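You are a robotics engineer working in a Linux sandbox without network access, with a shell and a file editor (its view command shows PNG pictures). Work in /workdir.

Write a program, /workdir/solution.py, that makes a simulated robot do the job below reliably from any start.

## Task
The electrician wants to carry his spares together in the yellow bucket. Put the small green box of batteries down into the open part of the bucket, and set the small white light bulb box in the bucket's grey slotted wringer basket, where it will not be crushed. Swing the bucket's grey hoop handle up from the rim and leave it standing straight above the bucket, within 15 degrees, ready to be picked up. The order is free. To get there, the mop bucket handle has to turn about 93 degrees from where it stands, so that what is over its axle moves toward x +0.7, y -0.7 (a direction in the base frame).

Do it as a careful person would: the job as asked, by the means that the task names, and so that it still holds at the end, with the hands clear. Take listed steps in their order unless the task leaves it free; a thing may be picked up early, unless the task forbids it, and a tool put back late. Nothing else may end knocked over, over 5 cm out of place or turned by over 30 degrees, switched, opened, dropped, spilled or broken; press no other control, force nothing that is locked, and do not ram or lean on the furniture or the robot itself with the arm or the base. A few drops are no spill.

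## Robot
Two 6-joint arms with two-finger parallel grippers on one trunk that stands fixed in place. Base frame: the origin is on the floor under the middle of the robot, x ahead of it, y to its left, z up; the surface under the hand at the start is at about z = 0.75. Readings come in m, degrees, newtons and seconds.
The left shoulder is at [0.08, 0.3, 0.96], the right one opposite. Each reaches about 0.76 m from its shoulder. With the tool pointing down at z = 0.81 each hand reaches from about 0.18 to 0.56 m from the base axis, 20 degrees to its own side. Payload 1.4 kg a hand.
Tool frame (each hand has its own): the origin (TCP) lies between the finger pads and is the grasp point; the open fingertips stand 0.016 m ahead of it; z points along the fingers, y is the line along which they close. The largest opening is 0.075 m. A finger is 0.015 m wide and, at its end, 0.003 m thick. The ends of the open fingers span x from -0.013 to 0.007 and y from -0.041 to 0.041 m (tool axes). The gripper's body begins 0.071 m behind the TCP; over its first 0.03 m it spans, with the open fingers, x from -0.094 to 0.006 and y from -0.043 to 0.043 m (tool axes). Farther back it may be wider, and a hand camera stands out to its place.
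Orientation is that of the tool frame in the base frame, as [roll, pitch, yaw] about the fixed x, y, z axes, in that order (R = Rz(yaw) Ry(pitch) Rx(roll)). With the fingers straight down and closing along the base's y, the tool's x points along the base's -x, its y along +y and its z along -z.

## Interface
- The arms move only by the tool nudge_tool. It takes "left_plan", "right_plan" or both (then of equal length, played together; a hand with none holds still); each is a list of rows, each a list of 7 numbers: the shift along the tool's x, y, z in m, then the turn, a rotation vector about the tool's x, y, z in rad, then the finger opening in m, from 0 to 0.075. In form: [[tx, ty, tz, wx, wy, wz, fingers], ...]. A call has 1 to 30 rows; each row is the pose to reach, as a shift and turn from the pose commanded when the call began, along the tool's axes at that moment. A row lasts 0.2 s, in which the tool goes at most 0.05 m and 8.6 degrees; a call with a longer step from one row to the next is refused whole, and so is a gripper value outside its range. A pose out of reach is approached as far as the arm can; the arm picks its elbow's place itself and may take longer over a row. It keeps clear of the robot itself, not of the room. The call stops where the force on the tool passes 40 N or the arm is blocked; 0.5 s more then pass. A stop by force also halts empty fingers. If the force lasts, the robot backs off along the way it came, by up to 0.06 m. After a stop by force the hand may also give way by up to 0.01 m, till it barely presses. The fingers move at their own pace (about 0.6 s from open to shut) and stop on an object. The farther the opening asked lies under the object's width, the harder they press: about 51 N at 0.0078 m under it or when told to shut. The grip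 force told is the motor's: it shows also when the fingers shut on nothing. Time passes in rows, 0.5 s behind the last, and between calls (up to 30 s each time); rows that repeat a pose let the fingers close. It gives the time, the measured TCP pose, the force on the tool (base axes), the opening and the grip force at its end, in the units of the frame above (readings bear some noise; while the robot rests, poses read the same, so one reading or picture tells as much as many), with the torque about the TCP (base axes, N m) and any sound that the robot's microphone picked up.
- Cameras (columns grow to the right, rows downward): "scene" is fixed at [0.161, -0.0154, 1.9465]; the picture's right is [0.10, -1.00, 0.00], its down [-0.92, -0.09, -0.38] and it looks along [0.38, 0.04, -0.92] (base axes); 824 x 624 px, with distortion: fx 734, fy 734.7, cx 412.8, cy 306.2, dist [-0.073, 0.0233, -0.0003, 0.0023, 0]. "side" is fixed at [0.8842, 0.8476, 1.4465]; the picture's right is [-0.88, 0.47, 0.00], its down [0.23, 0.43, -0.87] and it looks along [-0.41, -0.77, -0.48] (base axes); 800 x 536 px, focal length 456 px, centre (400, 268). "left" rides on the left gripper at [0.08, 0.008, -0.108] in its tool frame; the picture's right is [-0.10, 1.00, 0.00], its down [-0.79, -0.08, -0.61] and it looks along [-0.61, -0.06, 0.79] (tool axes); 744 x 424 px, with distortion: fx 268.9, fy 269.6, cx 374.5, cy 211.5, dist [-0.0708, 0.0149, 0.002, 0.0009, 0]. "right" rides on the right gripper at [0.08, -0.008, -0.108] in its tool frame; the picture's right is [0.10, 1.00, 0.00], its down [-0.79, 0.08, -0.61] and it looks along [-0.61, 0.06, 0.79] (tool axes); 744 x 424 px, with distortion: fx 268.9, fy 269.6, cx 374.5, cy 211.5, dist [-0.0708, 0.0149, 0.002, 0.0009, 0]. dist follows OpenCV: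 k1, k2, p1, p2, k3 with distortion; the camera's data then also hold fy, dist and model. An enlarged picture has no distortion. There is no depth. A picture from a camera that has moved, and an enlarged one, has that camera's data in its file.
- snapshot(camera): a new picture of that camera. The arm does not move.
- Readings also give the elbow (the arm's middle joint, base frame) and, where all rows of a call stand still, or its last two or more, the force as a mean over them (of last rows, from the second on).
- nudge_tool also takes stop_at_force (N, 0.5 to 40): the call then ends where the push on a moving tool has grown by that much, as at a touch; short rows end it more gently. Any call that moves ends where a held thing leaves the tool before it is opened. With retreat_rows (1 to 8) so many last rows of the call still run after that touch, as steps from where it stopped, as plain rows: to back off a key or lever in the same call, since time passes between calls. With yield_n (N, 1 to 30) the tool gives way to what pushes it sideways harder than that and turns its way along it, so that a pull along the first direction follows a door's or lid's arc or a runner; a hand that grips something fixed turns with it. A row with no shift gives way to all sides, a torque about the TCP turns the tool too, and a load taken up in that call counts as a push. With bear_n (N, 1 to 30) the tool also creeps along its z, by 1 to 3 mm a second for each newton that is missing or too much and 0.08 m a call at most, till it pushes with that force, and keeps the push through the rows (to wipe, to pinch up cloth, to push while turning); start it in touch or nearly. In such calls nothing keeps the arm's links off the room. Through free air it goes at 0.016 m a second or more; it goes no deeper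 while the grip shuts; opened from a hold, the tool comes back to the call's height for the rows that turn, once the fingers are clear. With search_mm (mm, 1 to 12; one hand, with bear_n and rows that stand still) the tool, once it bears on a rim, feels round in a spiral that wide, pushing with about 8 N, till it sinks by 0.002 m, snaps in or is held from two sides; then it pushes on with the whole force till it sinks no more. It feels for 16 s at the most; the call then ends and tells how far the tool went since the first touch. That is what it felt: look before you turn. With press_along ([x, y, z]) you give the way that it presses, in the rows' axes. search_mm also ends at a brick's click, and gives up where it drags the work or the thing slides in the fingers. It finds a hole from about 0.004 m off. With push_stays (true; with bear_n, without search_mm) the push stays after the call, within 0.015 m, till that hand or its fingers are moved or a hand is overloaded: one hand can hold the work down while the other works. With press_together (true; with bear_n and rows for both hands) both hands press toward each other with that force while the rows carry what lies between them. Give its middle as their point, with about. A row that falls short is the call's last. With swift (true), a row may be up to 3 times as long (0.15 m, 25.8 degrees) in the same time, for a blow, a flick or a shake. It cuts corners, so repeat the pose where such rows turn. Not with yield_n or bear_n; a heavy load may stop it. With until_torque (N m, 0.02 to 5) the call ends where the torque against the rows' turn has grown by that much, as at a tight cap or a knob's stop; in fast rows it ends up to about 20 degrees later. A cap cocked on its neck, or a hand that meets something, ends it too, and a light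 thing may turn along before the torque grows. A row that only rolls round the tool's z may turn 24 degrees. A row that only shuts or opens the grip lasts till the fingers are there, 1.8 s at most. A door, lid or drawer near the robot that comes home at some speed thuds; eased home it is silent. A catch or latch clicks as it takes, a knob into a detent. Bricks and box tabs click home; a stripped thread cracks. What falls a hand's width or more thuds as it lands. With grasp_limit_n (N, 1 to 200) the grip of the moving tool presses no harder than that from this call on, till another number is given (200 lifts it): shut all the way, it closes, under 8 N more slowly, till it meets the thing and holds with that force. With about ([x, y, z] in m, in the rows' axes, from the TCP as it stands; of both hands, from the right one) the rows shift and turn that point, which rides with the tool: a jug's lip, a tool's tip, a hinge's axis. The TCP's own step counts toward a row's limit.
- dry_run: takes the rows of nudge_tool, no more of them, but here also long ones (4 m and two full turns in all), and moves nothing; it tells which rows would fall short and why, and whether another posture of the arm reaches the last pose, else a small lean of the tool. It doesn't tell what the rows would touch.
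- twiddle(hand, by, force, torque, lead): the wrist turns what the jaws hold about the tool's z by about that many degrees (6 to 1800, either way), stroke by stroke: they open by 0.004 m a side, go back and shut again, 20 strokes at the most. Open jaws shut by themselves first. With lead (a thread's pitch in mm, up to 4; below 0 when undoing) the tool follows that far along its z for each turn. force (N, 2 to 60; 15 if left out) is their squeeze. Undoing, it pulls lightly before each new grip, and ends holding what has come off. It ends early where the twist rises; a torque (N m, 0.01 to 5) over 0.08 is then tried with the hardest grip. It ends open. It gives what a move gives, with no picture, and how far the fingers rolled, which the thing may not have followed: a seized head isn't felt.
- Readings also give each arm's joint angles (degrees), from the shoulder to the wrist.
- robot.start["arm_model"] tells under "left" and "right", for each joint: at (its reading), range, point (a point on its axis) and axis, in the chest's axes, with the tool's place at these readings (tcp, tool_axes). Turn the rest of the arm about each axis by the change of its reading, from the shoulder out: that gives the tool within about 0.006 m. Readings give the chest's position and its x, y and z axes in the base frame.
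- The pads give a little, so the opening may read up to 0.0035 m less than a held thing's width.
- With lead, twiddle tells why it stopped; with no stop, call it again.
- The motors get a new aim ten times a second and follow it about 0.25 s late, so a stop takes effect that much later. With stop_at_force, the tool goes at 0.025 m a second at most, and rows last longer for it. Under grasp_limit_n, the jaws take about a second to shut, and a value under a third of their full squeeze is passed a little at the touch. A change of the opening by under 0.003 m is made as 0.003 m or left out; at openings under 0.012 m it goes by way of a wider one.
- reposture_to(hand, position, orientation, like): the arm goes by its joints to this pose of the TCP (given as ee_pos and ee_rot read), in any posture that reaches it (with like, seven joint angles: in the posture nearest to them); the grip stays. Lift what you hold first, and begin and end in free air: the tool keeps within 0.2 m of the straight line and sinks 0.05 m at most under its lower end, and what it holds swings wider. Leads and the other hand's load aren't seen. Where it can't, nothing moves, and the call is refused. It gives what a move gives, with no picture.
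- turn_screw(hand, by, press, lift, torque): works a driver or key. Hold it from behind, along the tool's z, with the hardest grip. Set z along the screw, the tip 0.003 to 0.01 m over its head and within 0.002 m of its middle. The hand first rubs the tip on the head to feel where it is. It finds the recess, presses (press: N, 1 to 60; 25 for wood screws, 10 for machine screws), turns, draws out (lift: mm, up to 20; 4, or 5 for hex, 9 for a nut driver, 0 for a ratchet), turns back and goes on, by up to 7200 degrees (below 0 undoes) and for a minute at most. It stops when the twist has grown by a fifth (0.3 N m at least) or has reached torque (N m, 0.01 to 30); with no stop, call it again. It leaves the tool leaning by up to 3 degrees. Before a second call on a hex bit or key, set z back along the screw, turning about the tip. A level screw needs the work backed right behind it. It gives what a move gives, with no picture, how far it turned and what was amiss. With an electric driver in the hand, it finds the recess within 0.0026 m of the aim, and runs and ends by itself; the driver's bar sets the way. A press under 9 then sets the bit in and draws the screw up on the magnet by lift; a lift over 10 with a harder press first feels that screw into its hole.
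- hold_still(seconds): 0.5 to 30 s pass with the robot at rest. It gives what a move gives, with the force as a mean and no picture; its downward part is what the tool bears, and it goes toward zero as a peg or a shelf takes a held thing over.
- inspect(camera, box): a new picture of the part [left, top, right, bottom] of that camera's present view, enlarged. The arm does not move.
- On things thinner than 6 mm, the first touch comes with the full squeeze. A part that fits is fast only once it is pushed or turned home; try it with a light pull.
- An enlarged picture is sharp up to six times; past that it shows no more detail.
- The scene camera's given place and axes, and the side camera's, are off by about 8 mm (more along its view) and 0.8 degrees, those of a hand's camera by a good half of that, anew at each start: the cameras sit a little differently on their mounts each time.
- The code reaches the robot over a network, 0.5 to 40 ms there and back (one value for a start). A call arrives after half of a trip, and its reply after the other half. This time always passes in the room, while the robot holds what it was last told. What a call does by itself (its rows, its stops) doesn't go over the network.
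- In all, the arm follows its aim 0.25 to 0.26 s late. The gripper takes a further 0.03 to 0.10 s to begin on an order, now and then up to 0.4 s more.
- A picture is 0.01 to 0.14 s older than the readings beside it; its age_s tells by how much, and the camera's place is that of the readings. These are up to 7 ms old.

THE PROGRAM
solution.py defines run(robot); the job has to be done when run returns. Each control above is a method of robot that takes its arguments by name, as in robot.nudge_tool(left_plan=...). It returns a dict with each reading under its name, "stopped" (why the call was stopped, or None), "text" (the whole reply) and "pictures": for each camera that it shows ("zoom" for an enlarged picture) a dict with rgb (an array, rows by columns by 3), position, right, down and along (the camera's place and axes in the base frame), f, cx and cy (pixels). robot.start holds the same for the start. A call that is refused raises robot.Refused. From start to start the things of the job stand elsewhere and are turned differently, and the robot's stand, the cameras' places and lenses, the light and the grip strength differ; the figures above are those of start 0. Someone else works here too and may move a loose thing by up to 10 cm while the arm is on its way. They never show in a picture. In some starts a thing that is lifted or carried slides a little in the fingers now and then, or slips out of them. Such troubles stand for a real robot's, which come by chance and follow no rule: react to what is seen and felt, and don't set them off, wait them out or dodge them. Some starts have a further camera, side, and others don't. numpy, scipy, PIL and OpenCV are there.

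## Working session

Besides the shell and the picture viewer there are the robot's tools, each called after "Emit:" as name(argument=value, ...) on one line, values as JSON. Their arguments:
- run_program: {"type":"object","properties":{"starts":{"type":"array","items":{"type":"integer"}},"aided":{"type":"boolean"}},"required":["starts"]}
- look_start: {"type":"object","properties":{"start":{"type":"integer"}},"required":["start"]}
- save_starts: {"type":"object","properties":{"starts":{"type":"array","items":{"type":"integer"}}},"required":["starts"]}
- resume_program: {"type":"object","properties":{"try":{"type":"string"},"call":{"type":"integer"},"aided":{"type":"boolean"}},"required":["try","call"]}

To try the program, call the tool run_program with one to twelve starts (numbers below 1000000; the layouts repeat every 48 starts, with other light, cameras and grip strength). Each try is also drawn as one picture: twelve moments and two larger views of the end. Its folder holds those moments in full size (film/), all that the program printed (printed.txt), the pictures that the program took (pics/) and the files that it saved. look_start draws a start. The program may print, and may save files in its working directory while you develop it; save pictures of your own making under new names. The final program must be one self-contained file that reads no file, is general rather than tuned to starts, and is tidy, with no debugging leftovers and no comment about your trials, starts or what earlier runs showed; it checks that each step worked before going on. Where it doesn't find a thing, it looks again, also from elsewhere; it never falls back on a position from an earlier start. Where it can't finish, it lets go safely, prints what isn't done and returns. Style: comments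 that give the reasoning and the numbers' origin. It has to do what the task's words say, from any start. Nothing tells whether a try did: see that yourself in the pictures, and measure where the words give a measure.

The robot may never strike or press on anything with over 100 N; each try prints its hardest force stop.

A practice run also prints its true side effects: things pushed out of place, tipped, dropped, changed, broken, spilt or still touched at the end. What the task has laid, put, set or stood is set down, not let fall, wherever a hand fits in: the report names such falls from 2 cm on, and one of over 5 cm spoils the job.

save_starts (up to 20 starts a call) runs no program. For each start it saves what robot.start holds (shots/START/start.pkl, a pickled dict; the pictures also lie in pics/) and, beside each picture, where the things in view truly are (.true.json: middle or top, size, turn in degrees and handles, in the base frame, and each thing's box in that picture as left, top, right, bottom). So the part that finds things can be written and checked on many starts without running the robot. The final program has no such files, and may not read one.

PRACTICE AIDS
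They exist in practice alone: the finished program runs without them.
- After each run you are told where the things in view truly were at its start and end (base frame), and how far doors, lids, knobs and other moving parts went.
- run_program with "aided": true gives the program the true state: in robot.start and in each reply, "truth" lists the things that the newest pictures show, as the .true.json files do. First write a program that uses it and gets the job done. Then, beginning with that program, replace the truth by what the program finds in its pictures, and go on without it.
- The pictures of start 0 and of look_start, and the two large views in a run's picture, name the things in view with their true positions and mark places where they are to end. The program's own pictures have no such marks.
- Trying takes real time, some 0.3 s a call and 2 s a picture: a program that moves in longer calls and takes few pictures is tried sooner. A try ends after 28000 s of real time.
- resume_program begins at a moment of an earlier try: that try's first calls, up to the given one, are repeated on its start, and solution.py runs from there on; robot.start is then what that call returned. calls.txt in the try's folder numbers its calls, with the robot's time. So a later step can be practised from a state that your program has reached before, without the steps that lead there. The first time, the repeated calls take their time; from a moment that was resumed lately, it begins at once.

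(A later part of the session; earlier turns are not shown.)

```bash
cd /workdir; mkdir -p dev; cat > dev/common.py <<'E'
import pickle, json, numpy as np, cv2, glob, os
def load(s):
    st=pickle.load(open(f'/workdir/shots/{s}/start.pkl','rb'))
    tr={}
    for cam in ('side','left','right','scene'):
        p=f'/workdir/shots/{s}/pics/000_{cam}.true.json'
        if os.path.exists(p):
            for t in json.load(open(p))['things']:
                n=t['name']
                if 'top' in t and n=='mop bucket': n='goal'
                tr[n]=t
    return st,tr
def tile(ims,cols):
    h=max(i.shape[0] for i in ims); w=max(i.shape[1] for i in ims)
    rows=(len(ims)+cols-1)//cols
    out=np.zeros((rows*h,cols*w,3),np.uint8)
    for k,i in enumerate(ims):
        out[(k//cols)*h:(k//cols)*h+i.shape[0],(k%cols)*w:(k%cols)*w+i.shape[1]]=i
    return out
def save(p,rgb): cv2.imwrite(p,np.ascontiguousarray(rgb[:,:,::-1]))
E
cd dev; python3 -c "
from common import *
for s in range(48):
    st,tr=load(s)
    b=tr['mop bucket'];h=tr['mop bucket handle'];ba=tr.get('battery box');bu=tr.get('bulb box')
    print(s,'B',b['centre'],b['yaw'],b['size'],'H',h['handles'][0],h['now'],h['shut_open'],'| bat',ba and (ba['centre'],ba['yaw'],ba['size']),'| bulb',bu and (bu['centre'],bu['yaw'],bu['size']))
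for s in range(48):
    st,tr=load(s)
    print(s,st['chest position'],st['left_ee_pos'],st['right_ee_pos'],st['pictures']['scene']['position'],round(st['pictures']['scene']['f']),st['pictures']['scene']['rgb'].shape,[k for k in tr if k not in ('mop bucket','goal','mop bucket handle','battery box','bulb box')])
"

```

```text
0 B [0.577, -0.024, 0.895] -135.0 [0.376, 0.273, 0.29] H [0.476, 0.077, 0.989] 93.0 [93.0, -93.0] | bat ([0.756, 0.342, 0.78], 65.0, [0.08, 0.04, 0.06]) | bulb ([0.314, -0.151, 0.8], 45.0, [0.05, 0.05, 0.1])
1 B [0.613, -0.059, 0.895] -135.0 [0.376, 0.273, 0.29] H [0.512, 0.042, 0.989] 93.0 [93.0, -93.0] | bat ([0.791, 0.309, 0.78], -30.0, [0.08, 0.04, 0.06]) | bulb ([0.349, -0.186, 0.8], 45.0, [0.05, 0.05, 0.1])
2 B [0.577, -0.095, 0.895] -135.0 [0.376, 0.273, 0.29] H [0.476, 0.006, 0.989] 93.0 [93.0, -93.0] | bat ([0.777, 0.303, 0.78], 3.0, [0.08, 0.04, 0.06]) | bulb ([0.314, -0.222, 0.8], 45.0, [0.05, 0.05, 0.1])
3 B [0.613, 0.012, 0.895] -135.0 [0.376, 0.273, 0.29] H [0.512, 0.113, 0.989] 93.0 [93.0, -93.0] | bat ([0.695, 0.279, 0.78], -81.0, [0.08, 0.04, 0.06]) | bulb ([0.349, -0.116, 0.8], 45.0, [0.05, 0.05, 0.1])
4 B [0.613, 0.012, 0.895] -135.0 [0.376, 0.273, 0.29] H [0.512, 0.113, 0.989] 93.0 [93.0, -93.0] | bat ([0.763, 0.397, 0.78], -54.0, [0.08, 0.04, 0.06]) | bulb ([0.349, -0.116, 0.8], 45.0, [0.05, 0.05, 0.1])
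5 B [0.577, -0.095, 0.895] -135.0 [0.376, 0.273, 0.29] H [0.476, 0.006, 0.989] 93.0 [93.0, -93.0] | bat ([0.711, 0.244, 0.78], -61.0, [0.08, 0.04, 0.06]) | bulb ([0.314, -0.222, 0.8], 45.0, [0.05, 0.05, 0.1])
6 B [0.613, 0.012, 0.895] -135.0 [0.376, 0.273, 0.29] H [0.512, 0.113, 0.989] 93.0 [93.0, -93.0] | bat ([0.72, 0.342, 0.78], -15.0, [0.08, 0.04, 0.06]) | bulb ([0.349, -0.116, 0.8], 45.0, [0.05, 0.05, 0.1])
7 B [0.613, 0.012, 0.895] -135.0 [0.376, 0.273, 0.29] H [0.512, 0.113, 0.989] 93.0 [93.0, -93.0] | bat ([0.784, 0.415, 0.78], -102.0, [0.08, 0.04, 0.06]) | bulb ([0.349, -0.116, 0.8], 45.0, [0.05, 0.05, 0.1])
8 B [0.613, 0.012, 0.895] -135.0 [0.376, 0.273, 0.29] H [0.512, 0.113, 0.989] 93.0 [93.0, -93.0] | bat ([0.771, 0.404, 0.78], 161.0, [0.08, 0.04, 0.06]) | bulb ([0.349, -0.116, 0.8], 45.0, [0.05, 0.05, 0.1])
9 B [0.577, -0.024, 0.895] -135.0 [0.376, 0.273, 0.29] H [0.476, 0.077, 0.989] 93.0 [93.0, -93.0] | bat ([0.698, 0.332, 0.78], 116.0, [0.08, 0.04, 0.06]) | bulb ([0.314, -0.151, 0.8], 45.0, [0.05, 0.05, 0.1])
10 B [0.577, -0.024, 0.895] -135.0 [0.376, 0.273, 0.29] H [0.476, 0.077, 0.989] 93.0 [93.0, -93.0] | bat ([0.792, 0.392, 0.78], -81.0, [0.08, 0.04, 0.06]) | bulb ([0.314, -0.151, 0.8], 45.0, [0.05, 0.05, 0.1])
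11 B [0.613, -0.059, 0.895] -135.0 [0.376, 0.273, 0.29] H [0.512, 0.042, 0.989] 93.0 [93.0, -93.0] | bat ([0.795, 0.288, 0.78], 76.0, [0.08, 0.04, 0.06]) | bulb ([0.349, -0.186, 0.8], 45.0, [0.05, 0.05, 0.1])
12 B [0.577, -0.024, 0.895] -135.0 [0.376, 0.273, 0.29] H [0.476, 0.077, 0.989] 93.0 [93.0, -93.0] | bat ([0.763, 0.368, 0.78], 25.0, [0.08, 0.04, 0.06]) | bulb ([0.314, -0.151, 0.8], 45.0, [0.05, 0.05, 0.1])
13 B [0.577, -0.024, 0.895] -135.0 [0.376, 0.273, 0.29] H [0.476, 0.077, 0.989] 93.0 [93.0, -93.0] | bat ([0.767, 0.377, 0.78], -134.0, [0.08, 0.04, 0.06]) | bulb ([0.314, -0.151, 0.8], 45.0, [0.05, 0.05, 0.1])
14 B [0.577, -0.024, 0.895] -135.0 [0.376, 0.273, 0.29] H [0.476, 0.077, 0.989] 93.0 [93.0, -93.0] | bat ([0.786, 0.391, 0.78], -47.0, [0.08, 0.04, 0.06]) | bulb ([0.314, -0.151, 0.8], 45.0, [0.05, 0.05, 0.1])
15 B [0.613, -0.059, 0.895] -135.0 [0.376, 0.273, 0.29] H [0.512, 0.042, 0.989] 93.0 [93.0, -93.0] | bat ([0.727, 0.267, 0.78], 124.0, [0.08, 0.04, 0.06]) | bulb ([0.349, -0.186, 0.8], 45.0, [0.05, 0.05, 0.1])
16 B [0.577, -0.024, 0.895] -135.0 [0.376, 0.273, 0.29] H [0.476, 0.077, 0.989] 93.0 [93.0, -93.0] | bat ([0.693, 0.28, 0.78], -126.0, [0.08, 0.04, 0.06]) | bulb ([0.314, -0.151, 0.8], 45.0, [0.05, 0.05, 0.1])
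17 B [0.613, 0.012, 0.895] -135.0 [0.376, 0.273, 0.29] H [0.512, 0.113, 0.989] 93.0 [93.0, -93.0] | bat ([0.752, 0.361, 0.78], 65.0, [0.08, 0.04, 0.06]) | bulb ([0.349, -0.116, 0.8], 45.0, [0.05, 0.05, 0.1])
18 B [0.648, -0.024, 0.895] -135.0 [0.376, 0.273, 0.29] H [0.547, 0.077, 0.989] 93.0 [93.0, -93.0] | bat ([0.758, 0.288, 0.78], -49.0, [0.08, 0.04, 0.06]) | bulb ([0.384, -0.151, 0.8], 45.0, [0.05, 0.05, 0.1])
19 B [0.613, -0.059, 0.895] -135.0 [0.376, 0.273, 0.29] H [0.512, 0.042, 0.989] 93.0 [93.0, -93.0] | bat ([0.8, 0.308, 0.78], -150.0, [0.08, 0.04, 0.06]) | bulb ([0.349, -0.186, 0.8], 45.0, [0.05, 0.05, 0.1])
20 B [0.613, 0.012, 0.895] -135.0 [0.376, 0.273, 0.29] H [0.512, 0.113, 0.989] 93.0 [93.0, -93.0] | bat ([0.767, 0.409, 0.78], -72.0, [0.08, 0.04, 0.06]) | bulb ([0.349, -0.116, 0.8], 45.0, [0.05, 0.05, 0.1])
21 B [0.577, -0.024, 0.895] -135.0 [0.376, 0.273, 0.29] H [0.476, 0.077, 0.989] 93.0 [93.0, -93.0] | bat ([0.775, 0.38, 0.78], -50.0, [0.08, 0.04, 0.06]) | bulb ([0.314, -0.151, 0.8], 45.0, [0.05, 0.05, 0.1])
22 B [0.542, -0.059, 0.895] -135.0 [0.376, 0.273, 0.29] H [0.441, 0.042, 0.989] 93.0 [93.0, -93.0] | bat ([0.721, 0.327, 0.78], -52.0, [0.08, 0.04, 0.06]) | bulb ([0.278, -0.186, 0.8], 45.0, [0.05, 0.05, 0.1])
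23 B [0.577, -0.024, 0.895] -135.0 [0.376, 0.273, 0.29] H [0.476, 0.077, 0.989] 93.0 [93.0, -93.0] | bat ([0.776, 0.41, 0.78], 147.0, [0.08, 0.04, 0.06]) | bulb ([0.314, -0.151, 0.8], 45.0, [0.05, 0.05, 0.1])
24 B [0.542, -0.059, 0.895] -135.0 [0.376, 0.273, 0.29] H [0.441, 0.042, 0.989] 93.0 [93.0, -93.0] | bat ([0.693, 0.272, 0.78], 157.0, [0.08, 0.04, 0.06]) | bulb ([0.278, -0.186, 0.8], 45.0, [0.05, 0.05, 0.1])
25 B [0.577, -0.095, 0.895] -135.0 [0.376, 0.273, 0.29] H [0.476, 0.006, 0.989] 93.0 [93.0, -93.0] | bat ([0.699, 0.269, 0.78], -153.0, [0.08, 0.04, 0.06]) | bulb ([0.314, -0.222, 0.8], 45.0, [0.05, 0.05, 0.1])
26 B [0.542, -0.059, 0.895] -135.0 [0.376, 0.273, 0.29] H [0.441, 0.042, 0.989] 93.0 [93.0, -93.0] | bat ([0.689, 0.325, 0.78], -86.0, [0.08, 0.04, 0.06]) | bulb ([0.278, -0.186, 0.8], 45.0, [0.05, 0.05, 0.1])
27 B [0.577, -0.095, 0.895] -135.0 [0.376, 0.273, 0.29] H [0.476, 0.006, 0.989] 93.0 [93.0, -93.0] | bat ([0.777, 0.313, 0.78], 32.0, [0.08, 0.04, 0.06]) | bulb ([0.314, -0.222, 0.8], 45.0, [0.05, 0.05, 0.1])
28 B [0.577, -0.024, 0.895] -135.0 [0.376, 0.273, 0.29] H [0.476, 0.077, 0.989] 93.0 [93.0, -93.0] | bat ([0.776, 0.404, 0.78], -98.0, [0.08, 0.04, 0.06]) | bulb ([0.314, -0.151, 0.8], 45.0, [0.05, 0.05, 0.1])
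29 B [0.542, -0.059, 0.895] -135.0 [0.376, 0.273, 0.29] H [0.441, 0.042, 0.989] 93.0 [93.0, -93.0] | bat ([0.742, 0.354, 0.78], -120.0, [0.08, 0.04, 0.06]) | bulb ([0.278, -0.186, 0.8], 45.0, [0.05, 0.05, 0.1])
30 B [0.577, -0.024, 0.895] -135.0 [0.376, 0.273, 0.29] H [0.476, 0.077, 0.989] 93.0 [93.0, -93.0] | bat ([0.696, 0.259, 0.78], 11.0, [0.08, 0.04, 0.06]) | bulb ([0.314, -0.151, 0.8], 45.0, [0.05, 0.05, 0.1])
31 B [0.542, -0.059, 0.895] -135.0 [0.376, 0.273, 0.29] H [0.441, 0.042, 0.989] 93.0 [93.0, -93.0] | bat ([0.631, 0.213, 0.78], -52.0, [0.08, 0.04, 0.06]) | bulb ([0.278, -0.186, 0.8], 45.0, [0.05, 0.05, 0.1])
32 B [0.577, -0.024, 0.895] -135.0 [0.376, 0.273, 0.29] H [0.476, 0.077, 0.989] 93.0 [93.0, -93.0] | bat ([0.765, 0.362, 0.78], -23.0, [0.08, 0.04, 0.06]) | bulb ([0.314, -0.151, 0.8], 45.0, [0.05, 0.05, 0.1])
33 B [0.648, -0.024, 0.895] -135.0 [0.376, 0.273, 0.29] H [0.547, 0.077, 0.989] 93.0 [93.0, -93.0] | bat ([0.789, 0.317, 0.78], -45.0, [0.08, 0.04, 0.06]) | bulb ([0.384, -0.151, 0.8], 45.0, [0.05, 0.05, 0.1])
34 B [0.648, -0.024, 0.895] -135.0 [0.376, 0.273, 0.29] H [0.547, 0.077, 0.989] 93.0 [93.0, -93.0] | bat ([0.792, 0.272, 0.78], -132.0, [0.08, 0.04, 0.06]) | bulb ([0.384, -0.151, 0.8], 45.0, [0.05, 0.05, 0.1])
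35 B [0.577, -0.095, 0.895] -135.0 [0.376, 0.273, 0.29] H [0.476, 0.006, 0.989] 93.0 [93.0, -93.0] | bat ([0.762, 0.3, 0.78], 119.0, [0.08, 0.04, 0.06]) | bulb ([0.314, -0.222, 0.8], 45.0, [0.05, 0.05, 0.1])
36 B [0.577, -0.024, 0.895] -135.0 [0.376, 0.273, 0.29] H [0.476, 0.077, 0.989] 93.0 [93.0, -93.0] | bat ([0.79, 0.388, 0.78], -106.0, [0.08, 0.04, 0.06]) | bulb ([0.314, -0.151, 0.8], 45.0, [0.05, 0.05, 0.1])
37 B [0.613, -0.059, 0.895] -135.0 [0.376, 0.273, 0.29] H [0.512, 0.042, 0.989] 93.0 [93.0, -93.0] | bat ([0.75, 0.287, 0.78], -166.0, [0.08, 0.04, 0.06]) | bulb ([0.349, -0.186, 0.8], 45.0, [0.05, 0.05, 0.1])
38 B [0.577, -0.024, 0.895] -135.0 [0.376, 0.273, 0.29] H [0.476, 0.077, 0.989] 93.0 [93.0, -93.0] | bat ([0.795, 0.36, 0.78], -44.0, [0.08, 0.04, 0.06]) | bulb ([0.314, -0.151, 0.8], 45.0, [0.05, 0.05, 0.1])
39 B [0.577, -0.024, 0.895] -135.0 [0.376, 0.273, 0.29] H [0.476, 0.077, 0.989] 93.0 [93.0, -93.0] | bat ([0.728, 0.327, 0.78], -109.0, [0.08, 0.04, 0.06]) | bulb ([0.314, -0.151, 0.8], 45.0, [0.05, 0.05, 0.1])
40 B [0.613, 0.012, 0.895] -135.0 [0.376, 0.273, 0.29] H [0.512, 0.113, 0.989] 93.0 [93.0, -93.0] | bat ([0.764, 0.349, 0.78], -156.0, [0.08, 0.04, 0.06]) | bulb ([0.349, -0.116, 0.8], 45.0, [0.05, 0.05, 0.1])
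41 B [0.542, -0.059, 0.895] -135.0 [0.376, 0.273, 0.29] H [0.441, 0.042, 0.989] 93.0 [93.0, -93.0] | bat ([0.681, 0.32, 0.78], -3.0, [0.08, 0.04, 0.06]) | bulb ([0.278, -0.186, 0.8], 45.0, [0.05, 0.05, 0.1])
42 B [0.577, -0.024, 0.895] -135.0 [0.376, 0.273, 0.29] H [0.476, 0.077, 0.989] 93.0 [93.0, -93.0] | bat ([0.755, 0.354, 0.78], -29.0, [0.08, 0.04, 0.06]) | bulb ([0.314, -0.151, 0.8], 45.0, [0.05, 0.05, 0.1])
43 B [0.577, -0.095, 0.895] -135.0 [0.376, 0.273, 0.29] H [0.476, 0.006, 0.989] 93.0 [93.0, -93.0] | bat ([0.704, 0.239, 0.78], 133.0, [0.08, 0.04, 0.06]) | bulb ([0.314, -0.222, 0.8], 45.0, [0.05, 0.05, 0.1])
44 B [0.542, -0.059, 0.895] -135.0 [0.376, 0.273, 0.29] H [0.441, 0.042, 0.989] 93.0 [93.0, -93.0] | bat ([0.689, 0.322, 0.78], 5.0, [0.08, 0.04, 0.06]) | bulb ([0.278, -0.186, 0.8], 45.0, [0.05, 0.05, 0.1])
45 B [0.577, -0.024, 0.895] -135.0 [0.376, 0.273, 0.29] H [0.476, 0.077, 0.989] 93.0 [93.0, -93.0] | bat ([0.717, 0.346, 0.78], -141.0, [0.08, 0.04, 0.06]) | bulb ([0.314, -0.151, 0.8], 45.0, [0.05, 0.05, 0.1])
46 B [0.613, -0.059, 0.895] -135.0 [0.376, 0.273, 0.29] H [0.512, 0.042, 0.989] 93.0 [93.0, -93.0] | bat ([0.759, 0.317, 0.78], 132.0, [0.08, 0.04, 0.06]) | bulb ([0.349, -0.186, 0.8], 45.0, [0.05, 0.05, 0.1])
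47 B [0.542, -0.059, 0.895] -135.0 [0.376, 0.273, 0.29] H [0.441, 0.042, 0.989] 93.0 [93.0, -93.0] | bat ([0.736, 0.347, 0.78], 86.0, [0.08, 0.04, 0.06]) | bulb ([0.278, -0.186, 0.8], 45.0, [0.05, 0.05, 0.1])
0 [-0.0001, 0.0001, 0.9599] [0.3969, 0.3026, 0.8853] [0.309, -0.302, 0.8847] [ 0.161  -0.0154  1.9465] 734 (624, 824, 3) ['checked napkin', 'tea flask', 'flask cap', 'mug']
1 [-0.0, -0.0001, 0.96] [0.3978, 0.2974, 0.8858] [0.3978, -0.2996, 0.8848] [ 0.215  -0.0513  1.9136] 698 (624, 824, 3) ['tea flask', 'flask cap', 'checked napkin', 'mug', 'seeded roll']
2 [0.0002, -0.0001, 0.9599] [0.3938, 0.2998, 0.8921] [0.3071, -0.301, 0.8846] [0.7121 0.2247 1.977 ] 564 (624, 824, 3) ['tea flask', 'flask cap', 'checked napkin', 'mug']
3 [-0.0001, 0.0, 0.9599] [0.398, 0.2981, 0.8861] [0.397, -0.2997, 0.8847] [0.7556 0.446  2.2188] 780 (624, 824, 3) ['checked napkin', 'tea flask', 'flask cap', 'mug']
4 [-0.0001, 0.0001, 0.96] [0.3974, 0.3027, 0.8855] [0.3943, -0.298, 0.8843] [0.6251 0.4084 1.9543] 594 (624, 824, 3) ['checked napkin', 'tea flask', 'flask cap', 'mug']
5 [0.0001, 0.0001, 0.9601] [0.3964, 0.2998, 0.8848] [0.3063, -0.3024, 0.8842] [ 0.2595 -0.0451  1.9408] 720 (624, 824, 3) ['tea flask', 'flask cap', 'checked napkin', 'mug']
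6 [0.0001, -0.0, 0.96] [0.3994, 0.3004, 0.8856] [0.3972, -0.3026, 0.8844] [0.3295 0.3341 1.9285] 780 (624, 824, 3) ['checked napkin', 'tea flask', 'flask cap', 'mug']
7 [-0.0001, -0.0002, 0.96] [0.2966, 0.5653, 0.8871] [0.3975, -0.2991, 0.8844] [ 0.2452 -0.0287  2.0191] 646 (624, 824, 3) ['checked napkin', 'tea flask', 'flask cap', 'mug']
8 [0.0, -0.0, 0.96] [0.3975, 0.3026, 0.8854] [0.3974, -0.2975, 0.8845] [0.2395 0.1677 1.9618] 759 (624, 824, 3) ['checked napkin', 'tea flask', 'flask cap', 'mug']
9 [0.0, 0.0, 0.9601] [0.3936, 0.2999, 0.8901] [0.3053, -0.3001, 0.8843] [0.3135 0.1688 1.9773] 771 (624, 824, 3) ['checked napkin', 'tea flask', 'flask cap', 'mug']
10 [0.0001, 0.0001, 0.96] [0.397, 0.2998, 0.8852] [0.3063, -0.3008, 0.8846] [0.9448 0.0031 2.3273] 780 (624, 824, 3) ['checked napkin', 'tea flask', 'flask cap', 'mug']
11 [0.0, 0.0, 0.9601] [0.3929, 0.3027, 0.889] [0.3974, -0.2979, 0.8843] [0.6343 0.3875 1.9246] 603 (624, 824, 3) ['tea flask', 'flask cap', 'checked napkin', 'mug', 'seeded roll']
12 [-0.0001, -0.0, 0.9599] [0.3977, 0.2995, 0.8854] [0.3072, -0.3009, 0.8845] [ 0.5937 -0.0245  2.0229] 748 (624, 824, 3) ['checked napkin', 'tea flask', 'flask cap', 'mug']
13 [-0.0001, 0.0001, 0.9599] [0.3978, 0.3029, 0.885] [0.3025, -0.3002, 0.8844] [0.7461 0.0573 2.0062] 780 (624, 824, 3) ['checked napkin', 'tea flask', 'flask cap', 'mug']
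14 [0.0, -0.0, 0.96] [0.398, 0.3001, 0.8859] [0.3068, -0.2977, 0.8841] [ 0.174  -0.0095  1.9629] 740 (624, 824, 3) ['checked napkin', 'tea flask', 'flask cap', 'mug']
15 [-0.0, 0.0001, 0.96] [0.3987, 0.2976, 0.8853] [0.3974, -0.3012, 0.8843] [ 0.6572 -0.052   1.9439] 780 (624, 824, 3) ['tea flask', 'flask cap', 'checked napkin', 'mug', 'seeded roll']
16 [0.0, -0.0001, 0.9601] [0.3965, 0.3028, 0.8854] [0.3056, -0.3004, 0.8845] [0.1287 0.0683 2.2815] 780 (624, 824, 3) ['checked napkin', 'tea flask', 'flask cap', 'mug']
17 [-0.0001, -0.0002, 0.9602] [0.3974, 0.3007, 0.8852] [0.3982, -0.3026, 0.8845] [0.7689 0.3547 1.9328] 570 (624, 824, 3) ['checked napkin', 'tea flask', 'flask cap', 'mug']
18 [-0.0, -0.0, 0.9602] [0.3982, 0.2997, 0.885] [0.3986, -0.2989, 0.8844] [0.7418 0.0964 1.9443] 686 (624, 824, 3) ['checked napkin', 'tea flask', 'flask cap', 'mug']
19 [0.0, -0.0001, 0.96] [0.3995, 0.2994, 0.8846] [0.3972, -0.2993, 0.8846] [ 0.6292 -0.0301  1.9844] 780 (624, 824, 3) ['tea flask', 'flask cap', 'checked napkin', 'mug', 'seeded roll']
20 [-0.0002, -0.0001, 0.96] [0.3979, 0.3019, 0.8861] [0.3981, -0.3015, 0.8845] [0.3537 0.3294 1.9729] 780 (624, 824, 3) ['checked napkin', 'tea flask', 'flask cap', 'mug']
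21 [-0.0001, -0.0001, 0.9599] [0.3991, 0.2982, 0.8855] [0.3074, -0.2999, 0.8844] [0.4418 0.3853 1.9749] 763 (624, 824, 3) ['checked napkin', 'tea flask', 'flask cap', 'mug']
22 [0.0, 0.0001, 0.9599] [0.3982, 0.2996, 0.8855] [0.3051, -0.3017, 0.884] [ 0.364  -0.0399  1.9885] 613 (624, 824, 3) ['tea flask', 'flask cap', 'checked napkin', 'mug', 'snag list pad']
23 [-0.0001, -0.0, 0.96] [0.3086, 0.5543, 0.8864] [0.3055, -0.3004, 0.8845] [0.5776 0.2486 2.0435] 648 (624, 824, 3) ['checked napkin', 'tea flask', 'flask cap', 'mug']
24 [0.0001, 0.0001, 0.96] [0.3982, 0.2998, 0.8856] [0.3057, -0.2989, 0.8846] [0.175  0.0146 1.9255] 701 (624, 824, 3) ['tea flask', 'flask cap', 'checked napkin', 'mug', 'snag list pad']
25 [0.0, -0.0, 0.9599] [0.3968, 0.2995, 0.8852] [0.3055, -0.3006, 0.8843] [0.334  0.3216 1.916 ] 780 (624, 824, 3) ['tea flask', 'flask cap', 'checked napkin', 'mug']
26 [-0.0001, 0.0001, 0.96] [0.3968, 0.2996, 0.8856] [0.307, -0.301, 0.8847] [0.2018 0.0442 1.9551] 725 (624, 824, 3) ['tea flask', 'flask cap', 'checked napkin', 'mug', 'snag list pad']
27 [0.0001, -0.0001, 0.9599] [0.3976, 0.2999, 0.8853] [0.3068, -0.2999, 0.8845] [0.7271 0.287  2.3277] 780 (624, 824, 3) ['tea flask', 'flask cap', 'checked napkin', 'mug']
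28 [0.0, 0.0001, 0.96] [0.3967, 0.3025, 0.886] [0.3071, -0.3001, 0.8847] [ 0.1868 -0.0123  1.978 ] 744 (624, 824, 3) ['checked napkin', 'tea flask', 'flask cap', 'mug']
29 [0.0002, -0.0, 0.96] [0.396, 0.3002, 0.8843] [0.3054, -0.3002, 0.8845] [0.2258 0.1509 1.9717] 752 (624, 824, 3) ['tea flask', 'flask cap', 'checked napkin', 'mug', 'snag list pad']
30 [-0.0, 0.0001, 0.9599] [0.3978, 0.3016, 0.8855] [0.3065, -0.3021, 0.8842] [0.4689 0.1091 1.9746] 780 (624, 824, 3) ['checked napkin', 'tea flask', 'flask cap', 'mug']
31 [-0.0001, -0.0, 0.9599] [0.3981, 0.3007, 0.8858] [0.3068, -0.3019, 0.8843] [ 0.1223 -0.0922  1.8754] 649 (624, 824, 3) ['tea flask', 'flask cap', 'checked napkin', 'mug', 'snag list pad']
32 [0.0, 0.0001, 0.96] [0.3972, 0.3015, 0.8855] [0.3068, -0.3021, 0.8844] [0.2191 0.1776 1.9725] 780 (624, 824, 3) ['checked napkin', 'tea flask', 'flask cap', 'mug']
33 [-0.0001, -0.0, 0.9601] [0.3986, 0.3026, 0.886] [0.3934, -0.3027, 0.8844] [0.7477 0.3341 1.9225] 598 (624, 824, 3) ['checked napkin', 'tea flask', 'flask cap', 'mug']
34 [-0.0, -0.0, 0.9599] [0.3993, 0.2983, 0.8856] [0.3983, -0.3002, 0.884] [0.7349 0.3462 1.9119] 611 (624, 824, 3) ['checked napkin', 'tea flask', 'flask cap', 'mug']
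35 [0.0, -0.0001, 0.9601] [0.3967, 0.2979, 0.8854] [0.3052, -0.2993, 0.8846] [0.3642 0.3613 1.9309] 727 (624, 824, 3) ['tea flask', 'flask cap', 'checked napkin', 'mug']
36 [-0.0, 0.0001, 0.96] [0.3974, 0.3027, 0.8853] [0.303, -0.3004, 0.8845] [0.5922 0.3111 2.0181] 573 (624, 824, 3) ['checked napkin', 'tea flask', 'flask cap', 'mug']
37 [0.0, -0.0001, 0.9601] [0.3984, 0.2994, 0.8849] [0.3974, -0.3009, 0.8842] [0.5274 0.313  1.939 ] 699 (624, 824, 3) ['tea flask', 'flask cap', 'checked napkin', 'mug', 'seeded roll']
38 [-0.0, 0.0002, 0.9599] [0.3943, 0.2974, 0.8889] [0.3032, -0.3005, 0.8843] [0.5821 0.4137 1.9615] 616 (624, 824, 3) ['checked napkin', 'tea flask', 'flask cap', 'mug']
39 [-0.0, 0.0001, 0.96] [0.3975, 0.3028, 0.8855] [0.3063, -0.3003, 0.8843] [ 0.2518 -0.0362  1.9691] 754 (624, 824, 3) ['checked napkin', 'tea flask', 'flask cap', 'mug']
40 [-0.0002, 0.0002, 0.96] [0.3967, 0.2995, 0.8866] [0.394, -0.3025, 0.8844] [0.5956 0.352  1.9608] 637 (624, 824, 3) ['checked napkin', 'tea flask', 'flask cap', 'mug']
41 [0.0001, 0.0, 0.9599] [0.3972, 0.2998, 0.8854] [0.306, -0.301, 0.8845] [0.2027 0.077  1.9521] 724 (624, 824, 3) ['tea flask', 'flask cap', 'checked napkin', 'mug', 'snag list pad']
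42 [0.0001, 0.0001, 0.9601] [0.3981, 0.3035, 0.886] [0.3064, -0.3022, 0.8844] [0.69   0.2981 1.973 ] 580 (624, 824, 3) ['checked napkin', 'tea flask', 'flask cap', 'mug']
43 [-0.0001, 0.0001, 0.96] [0.3974, 0.3033, 0.8846] [0.3057, -0.3016, 0.8843] [0.2045 0.1256 1.9125] 722 (624, 824, 3) ['tea flask', 'flask cap', 'checked napkin', 'mug']
44 [0.0, -0.0, 0.9601] [0.3942, 0.2997, 0.8863] [0.3057, -0.3019, 0.8842] [0.6099 0.3234 1.951 ] 582 (624, 824, 3) ['tea flask', 'flask cap', 'checked napkin', 'mug', 'snag list pad']
45 [-0.0001, 0.0, 0.96] [0.398, 0.3015, 0.8857] [0.3068, -0.3021, 0.8844] [0.5902 0.2924 1.9785] 626 (624, 824, 3) ['checked napkin', 'tea flask', 'flask cap', 'mug']
46 [-0.0002, -0.0, 0.96] [0.3991, 0.2966, 0.8857] [0.3977, -0.3, 0.8847] [0.7679 0.2946 1.9194] 571 (624, 824, 3) ['tea flask', 'flask cap', 'checked napkin', 'mug', 'seeded roll']
47 [-0.0, -0.0001, 0.96] [0.3975, 0.3028, 0.8853] [0.307, -0.3006, 0.8847] [0.6397 0.3911 1.9502] 553 (624, 824, 3) ['tea flask', 'flask cap', 'checked napkin', 'mug', 'snag list pad']
```

```bash
cd /workdir/dev; python3 -c "
from common import *
for g in range(4):
    ims=[]
    for s in range(g*12,g*12+12):
        st,tr=load(s)
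        im=cv2.resize(st['pictures']['scene']['rgb'],None,fx=0.6,fy=0.6,interpolation=cv2.INTER_AREA)
        cv2.putText(im,str(s),(5,20),0,0.7,(0,255,0),2)
        ims.append(im)
    save(f'ov{g}.png',tile(ims,4))
"

```

```text
(no output)
```

View /workdir/dev/ov0.png

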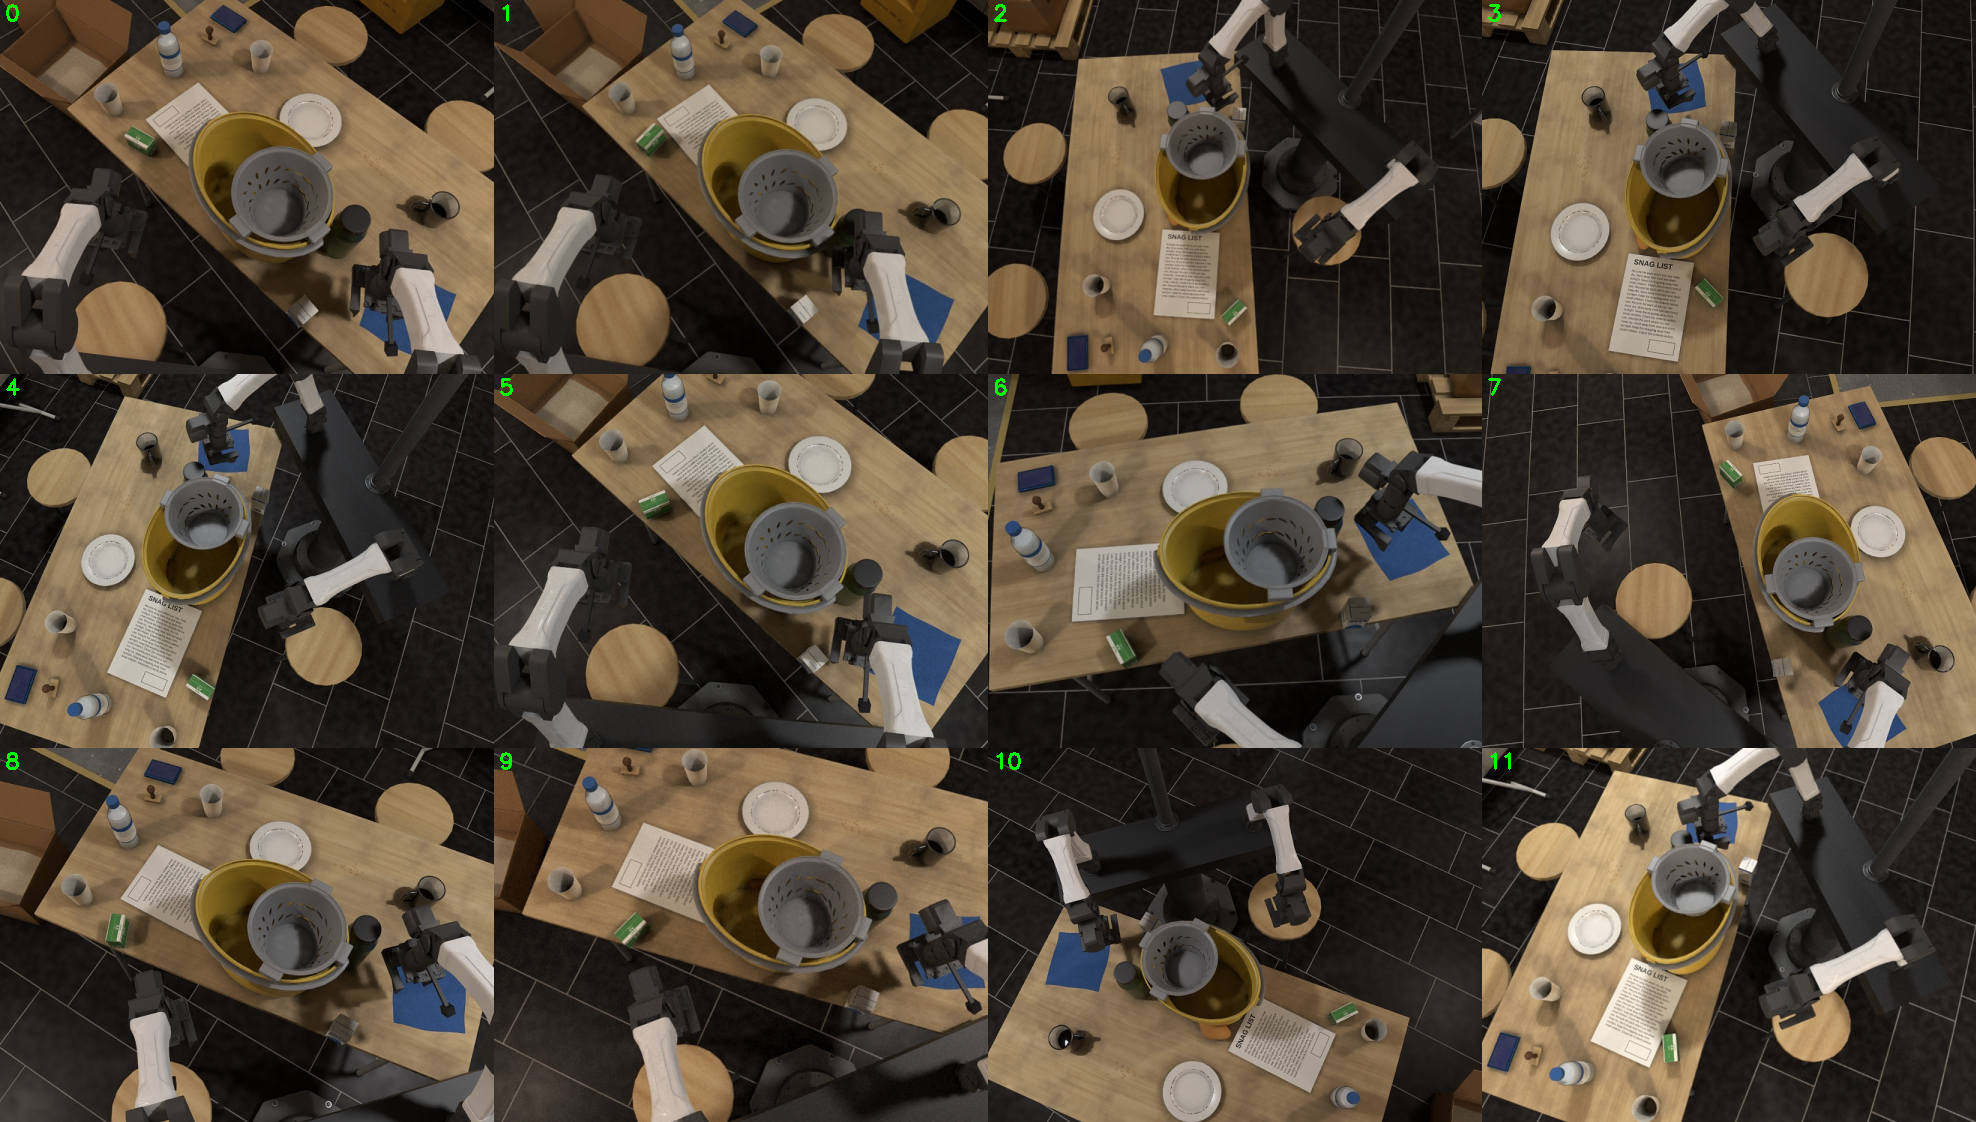

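View /workdir/dev/ov2.png

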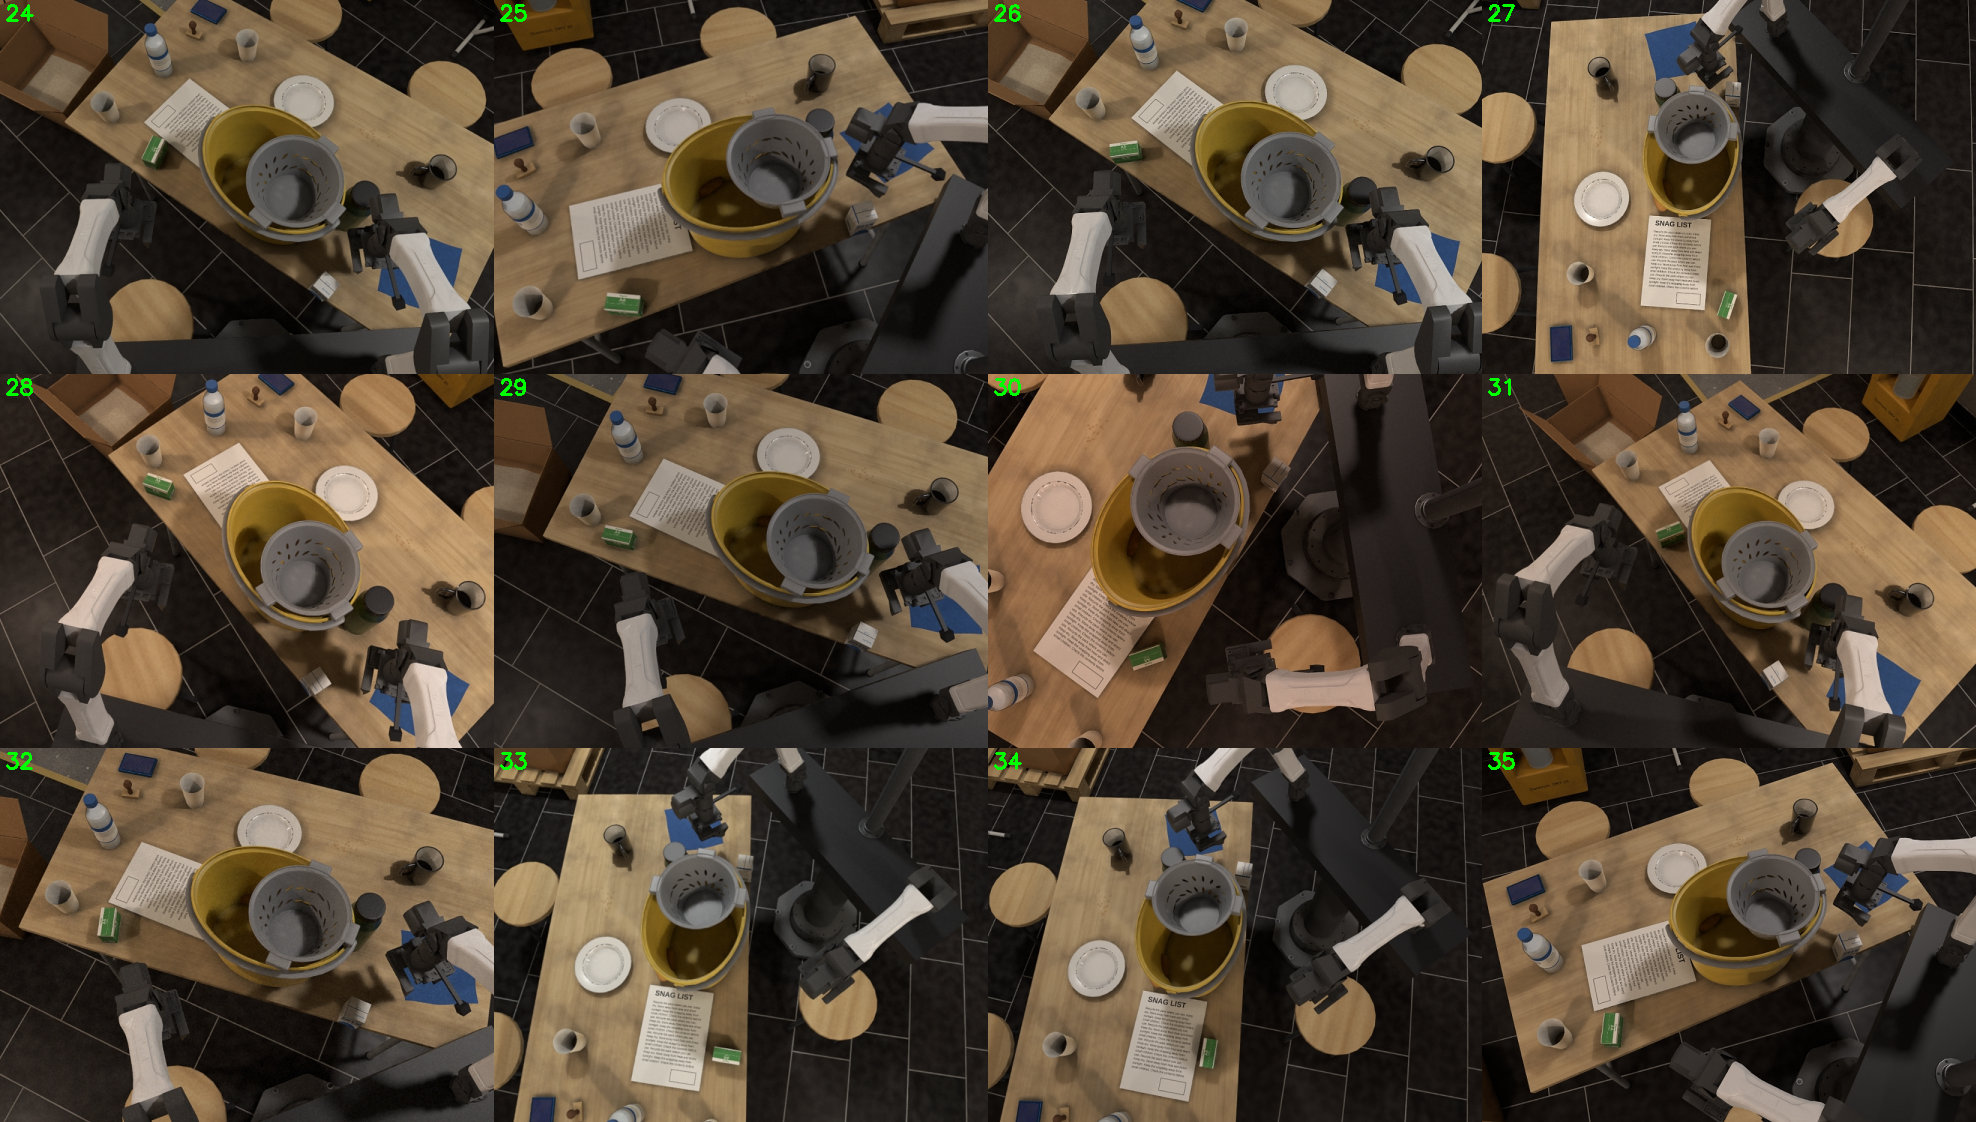

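```bash
cd /workdir; cat > solution.py <<'E'
import numpy as np, pickle
def run(robot):
    out={}
    for name,cam,box in [('b_scene','scene',[300,170,580,450]),('b_side','side',[240,180,440,390]),('h_side','side',[410,180,560,380]),('hr_side','side',[310,110,410,210]),('h_scene','scene',[90,270,260,490]),('hr_scene','scene',[570,370,740,600])]:
        r=robot.inspect(camera=cam,box=box)
        print(name,r['text'], {k:v for k,v in r['pictures']['zoom'].items() if k!='rgb'}, r['pictures']['zoom']['rgb'].shape)
        out[name]=r['pictures']['zoom']
    pickle.dump(out,open('z.pkl','wb'))
    r=robot.dry_run(left_plan=[[-0.3,0,0,0,0,0,0.075]])
    print(r)
    r=robot.nudge_tool(left_plan=[[0,0,-0.02*i,0,0,0,0.075] for i in range(1,6)])
    print({k:v for k,v in r.items() if k!='pictures'}, list(r['pictures']))
    r=robot.hold_still(seconds=0.5)
    print({k:v for k,v in r.items() if k!='pictures'}, list(r['pictures']))
    r=robot.snapshot(camera='left')
    print({k:v for k,v in r.items() if k!='pictures'}, list(r['pictures']))
    print([a for a in dir(robot) if not a.startswith('_')])
E
```

```text
(no output)
```

Emit:
run_program(starts=[0])

```text
start 0: the program ran to its end; ended at 3 s after 10 calls; force stops 0; side effects: none; picture: runs/004_start0/film.png
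truly, at the start (base frame, m): battery box middle [0.756, 0.342, 0.78], turned 65.0 degrees; mop bucket middle [0.577, -0.024, 0.895], turned -135.0 degrees; bulb box middle [0.314, -0.151, 0.8], turned 45.0 degrees; mop bucket top [0.531, -0.07, 0.907], turned -135.0 degrees; mop bucket handle middle [0.512, 0.042, 0.991], turned to 93.0 degrees (shut 93.0, open -93.0); checked napkin middle [0.349, -0.435, 0.75], its own corners [[0.402, -0.568, 0.751], [0.481, -0.388, 0.751], [0.3, -0.307, 0.751], [0.221, -0.488, 0.751]], 100% lying open; tea flask middle [0.509, -0.244, 0.862], turned 53.0 degrees; flask cap middle [0.509, -0.244, 0.966], turned 53.0 degrees; mug middle [0.62, -0.496, 0.796], turned 83.0 degrees
truly, at the end (base frame, m): battery box middle [0.756, 0.342, 0.78], turned 65.0 degrees; mop bucket middle [0.577, -0.024, 0.895], turned -135.0 degrees; bulb box middle [0.314, -0.151, 0.8], turned 45.0 degrees; mop bucket top [0.531, -0.07, 0.907], turned -135.0 degrees; mop bucket handle middle [0.512, 0.042, 0.991], turned to 93.0 degrees (shut 93.0, open -93.0); checked napkin middle [0.349, -0.435, 0.75], its own corners [[0.402, -0.568, 0.751], [0.481, -0.388, 0.751], [0.3, -0.307, 0.751], [0.221, -0.488, 0.751]], 100% lying open; tea flask middle [0.509, -0.244, 0.862], turned 53.0 degrees; flask cap middle [0.509, -0.244, 0.966], turned 53.0 degrees; mug middle [0.62, -0.496, 0.796], turned 83.0 degrees
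truly, parts that move: mop bucket handle turns from 93 (shut) to -93 (open) degrees: 93 at the start, 93 to 93 on the way, 93 at the end
019, 0.9794], 'left_ee_rot': [179.6, -0.7, -180.0], 'left_wrist_force': [-2.7, 1.5, -2.6], 'left_moment': [-0.02, -0.04, -0.1], 'left_grip_width': 0.0751, 'left_grasp_force': 0.1, 'left_joint angles': [-0.1, 24.8, 0.0, 74.6, 81.3, 90.4, -0.1], 'left_elbow': [0.1908, 0.3002, 1.2], 'right_ee_pos': [0.309, -0.3022, 0.8847], 'right_ee_rot': [-179.7, 0.8, -180.0], 'right_wrist_force': [-0.4, 0.4, -1.0], 'right_moment': [0.04, 0.01, 0.04], 'right_grip_width': 0.0751, 'right_grasp_force': 0.1, 'right_joint angles': [-0.3, 7.8, 0.0, 118.2, 53.1, 90.3, -0.3], 'right_elbow': [0.1161, -0.3, 1.222], "left joints allow a turn about the tool's z of": [120.0, -120.0], 'chest position': [-0.0001, 0.0001, 0.9599], 'chest axes': [[1.0, 0.0, 0.0], [0.0, 1.0, 0.0], [0.0, 0.0, 1.0]]} []
{'stopped': None, 'text': 't: 2.7\nleft_ee_pos: [0.3954, 0.3019, 0.9796]\nleft_ee_rot: [179.6, -0.6, 179.9]\nleft_wrist_force: [-0.9, 0.2, -2.4]\nleft_mean force: [-0.66, 0.68, -2.0]\nleft_moment: [-0.02, -0.01, -0.02]\nleft_grip_width: 0.0751\nleft_grasp_force: 0.0\nleft_joint angles: [-0.1, 24.7, 0.0, 74.6, 81.3, 90.4, -0.2]\nleft_elbow: [0.1898, 0.2999, 1.1999]\nright_ee_pos: [0.309, -0.3022, 0.8847]\nright_ee_rot: [-179.7, 0.8, -180.0]\nright_wrist_force: [-0.5, -0.9, 0.3]\nright_mean force: [0.23, -0.34, 0.15]\nright_moment: [-0.02, 0.01, 0.0]\nright_grip_width: 0.0751\nright_grasp_force: 0.1\nright_joint angles: [-0.3, 7.8, 0.0, 118.2, 53.1, 90.3, -0.3]\nright_elbow: [0.1161, -0.3, 1.222]\nchest position: [-0.0001, 0.0001, 0.9599]\nchest axes: [[1.0, 0.0, 0.0], [0.0, 1.0, 0.0], [0.0, 0.0, 1.0]]', 't': 2.7, 'left_ee_pos': [0.3954, 0.3019, 0.9796], 'left_ee_rot': [179.6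, -0.6, 179.9], 'left_wrist_force': [-0.9, 0.2, -2.4], 'left_mean force': [-0.66, 0.68, -2.0], 'left_moment': [-0.02, -0.01, -0.02], 'left_grip_width': 0.0751, 'left_grasp_force': 0.0, 'left_joint angles': [-0.1, 24.7, 0.0, 74.6, 81.3, 90.4, -0.2], 'left_elbow': [0.1898, 0.2999, 1.1999], 'right_ee_pos': [0.309, -0.3022, 0.8847], 'right_ee_rot': [-179.7, 0.8, -180.0], 'right_wrist_force': [-0.5, -0.9, 0.3], 'right_mean force': [0.23, -0.34, 0.15], 'right_moment': [-0.02, 0.01, 0.0], 'right_grip_width': 0.0751, 'right_grasp_force': 0.1, 'right_joint angles': [-0.3, 7.8, 0.0, 118.2, 53.1, 90.3, -0.3], 'right_elbow': [0.1161, -0.3, 1.222], 'chest position': [-0.0001, 0.0001, 0.9599], 'chest axes': [[1.0, 0.0, 0.0], [0.0, 1.0, 0.0], [0.0, 0.0, 1.0]]} []
{'stopped': None, 'text': 'taken', 'taken': ''} ['left']
['Refused', 'start']
```

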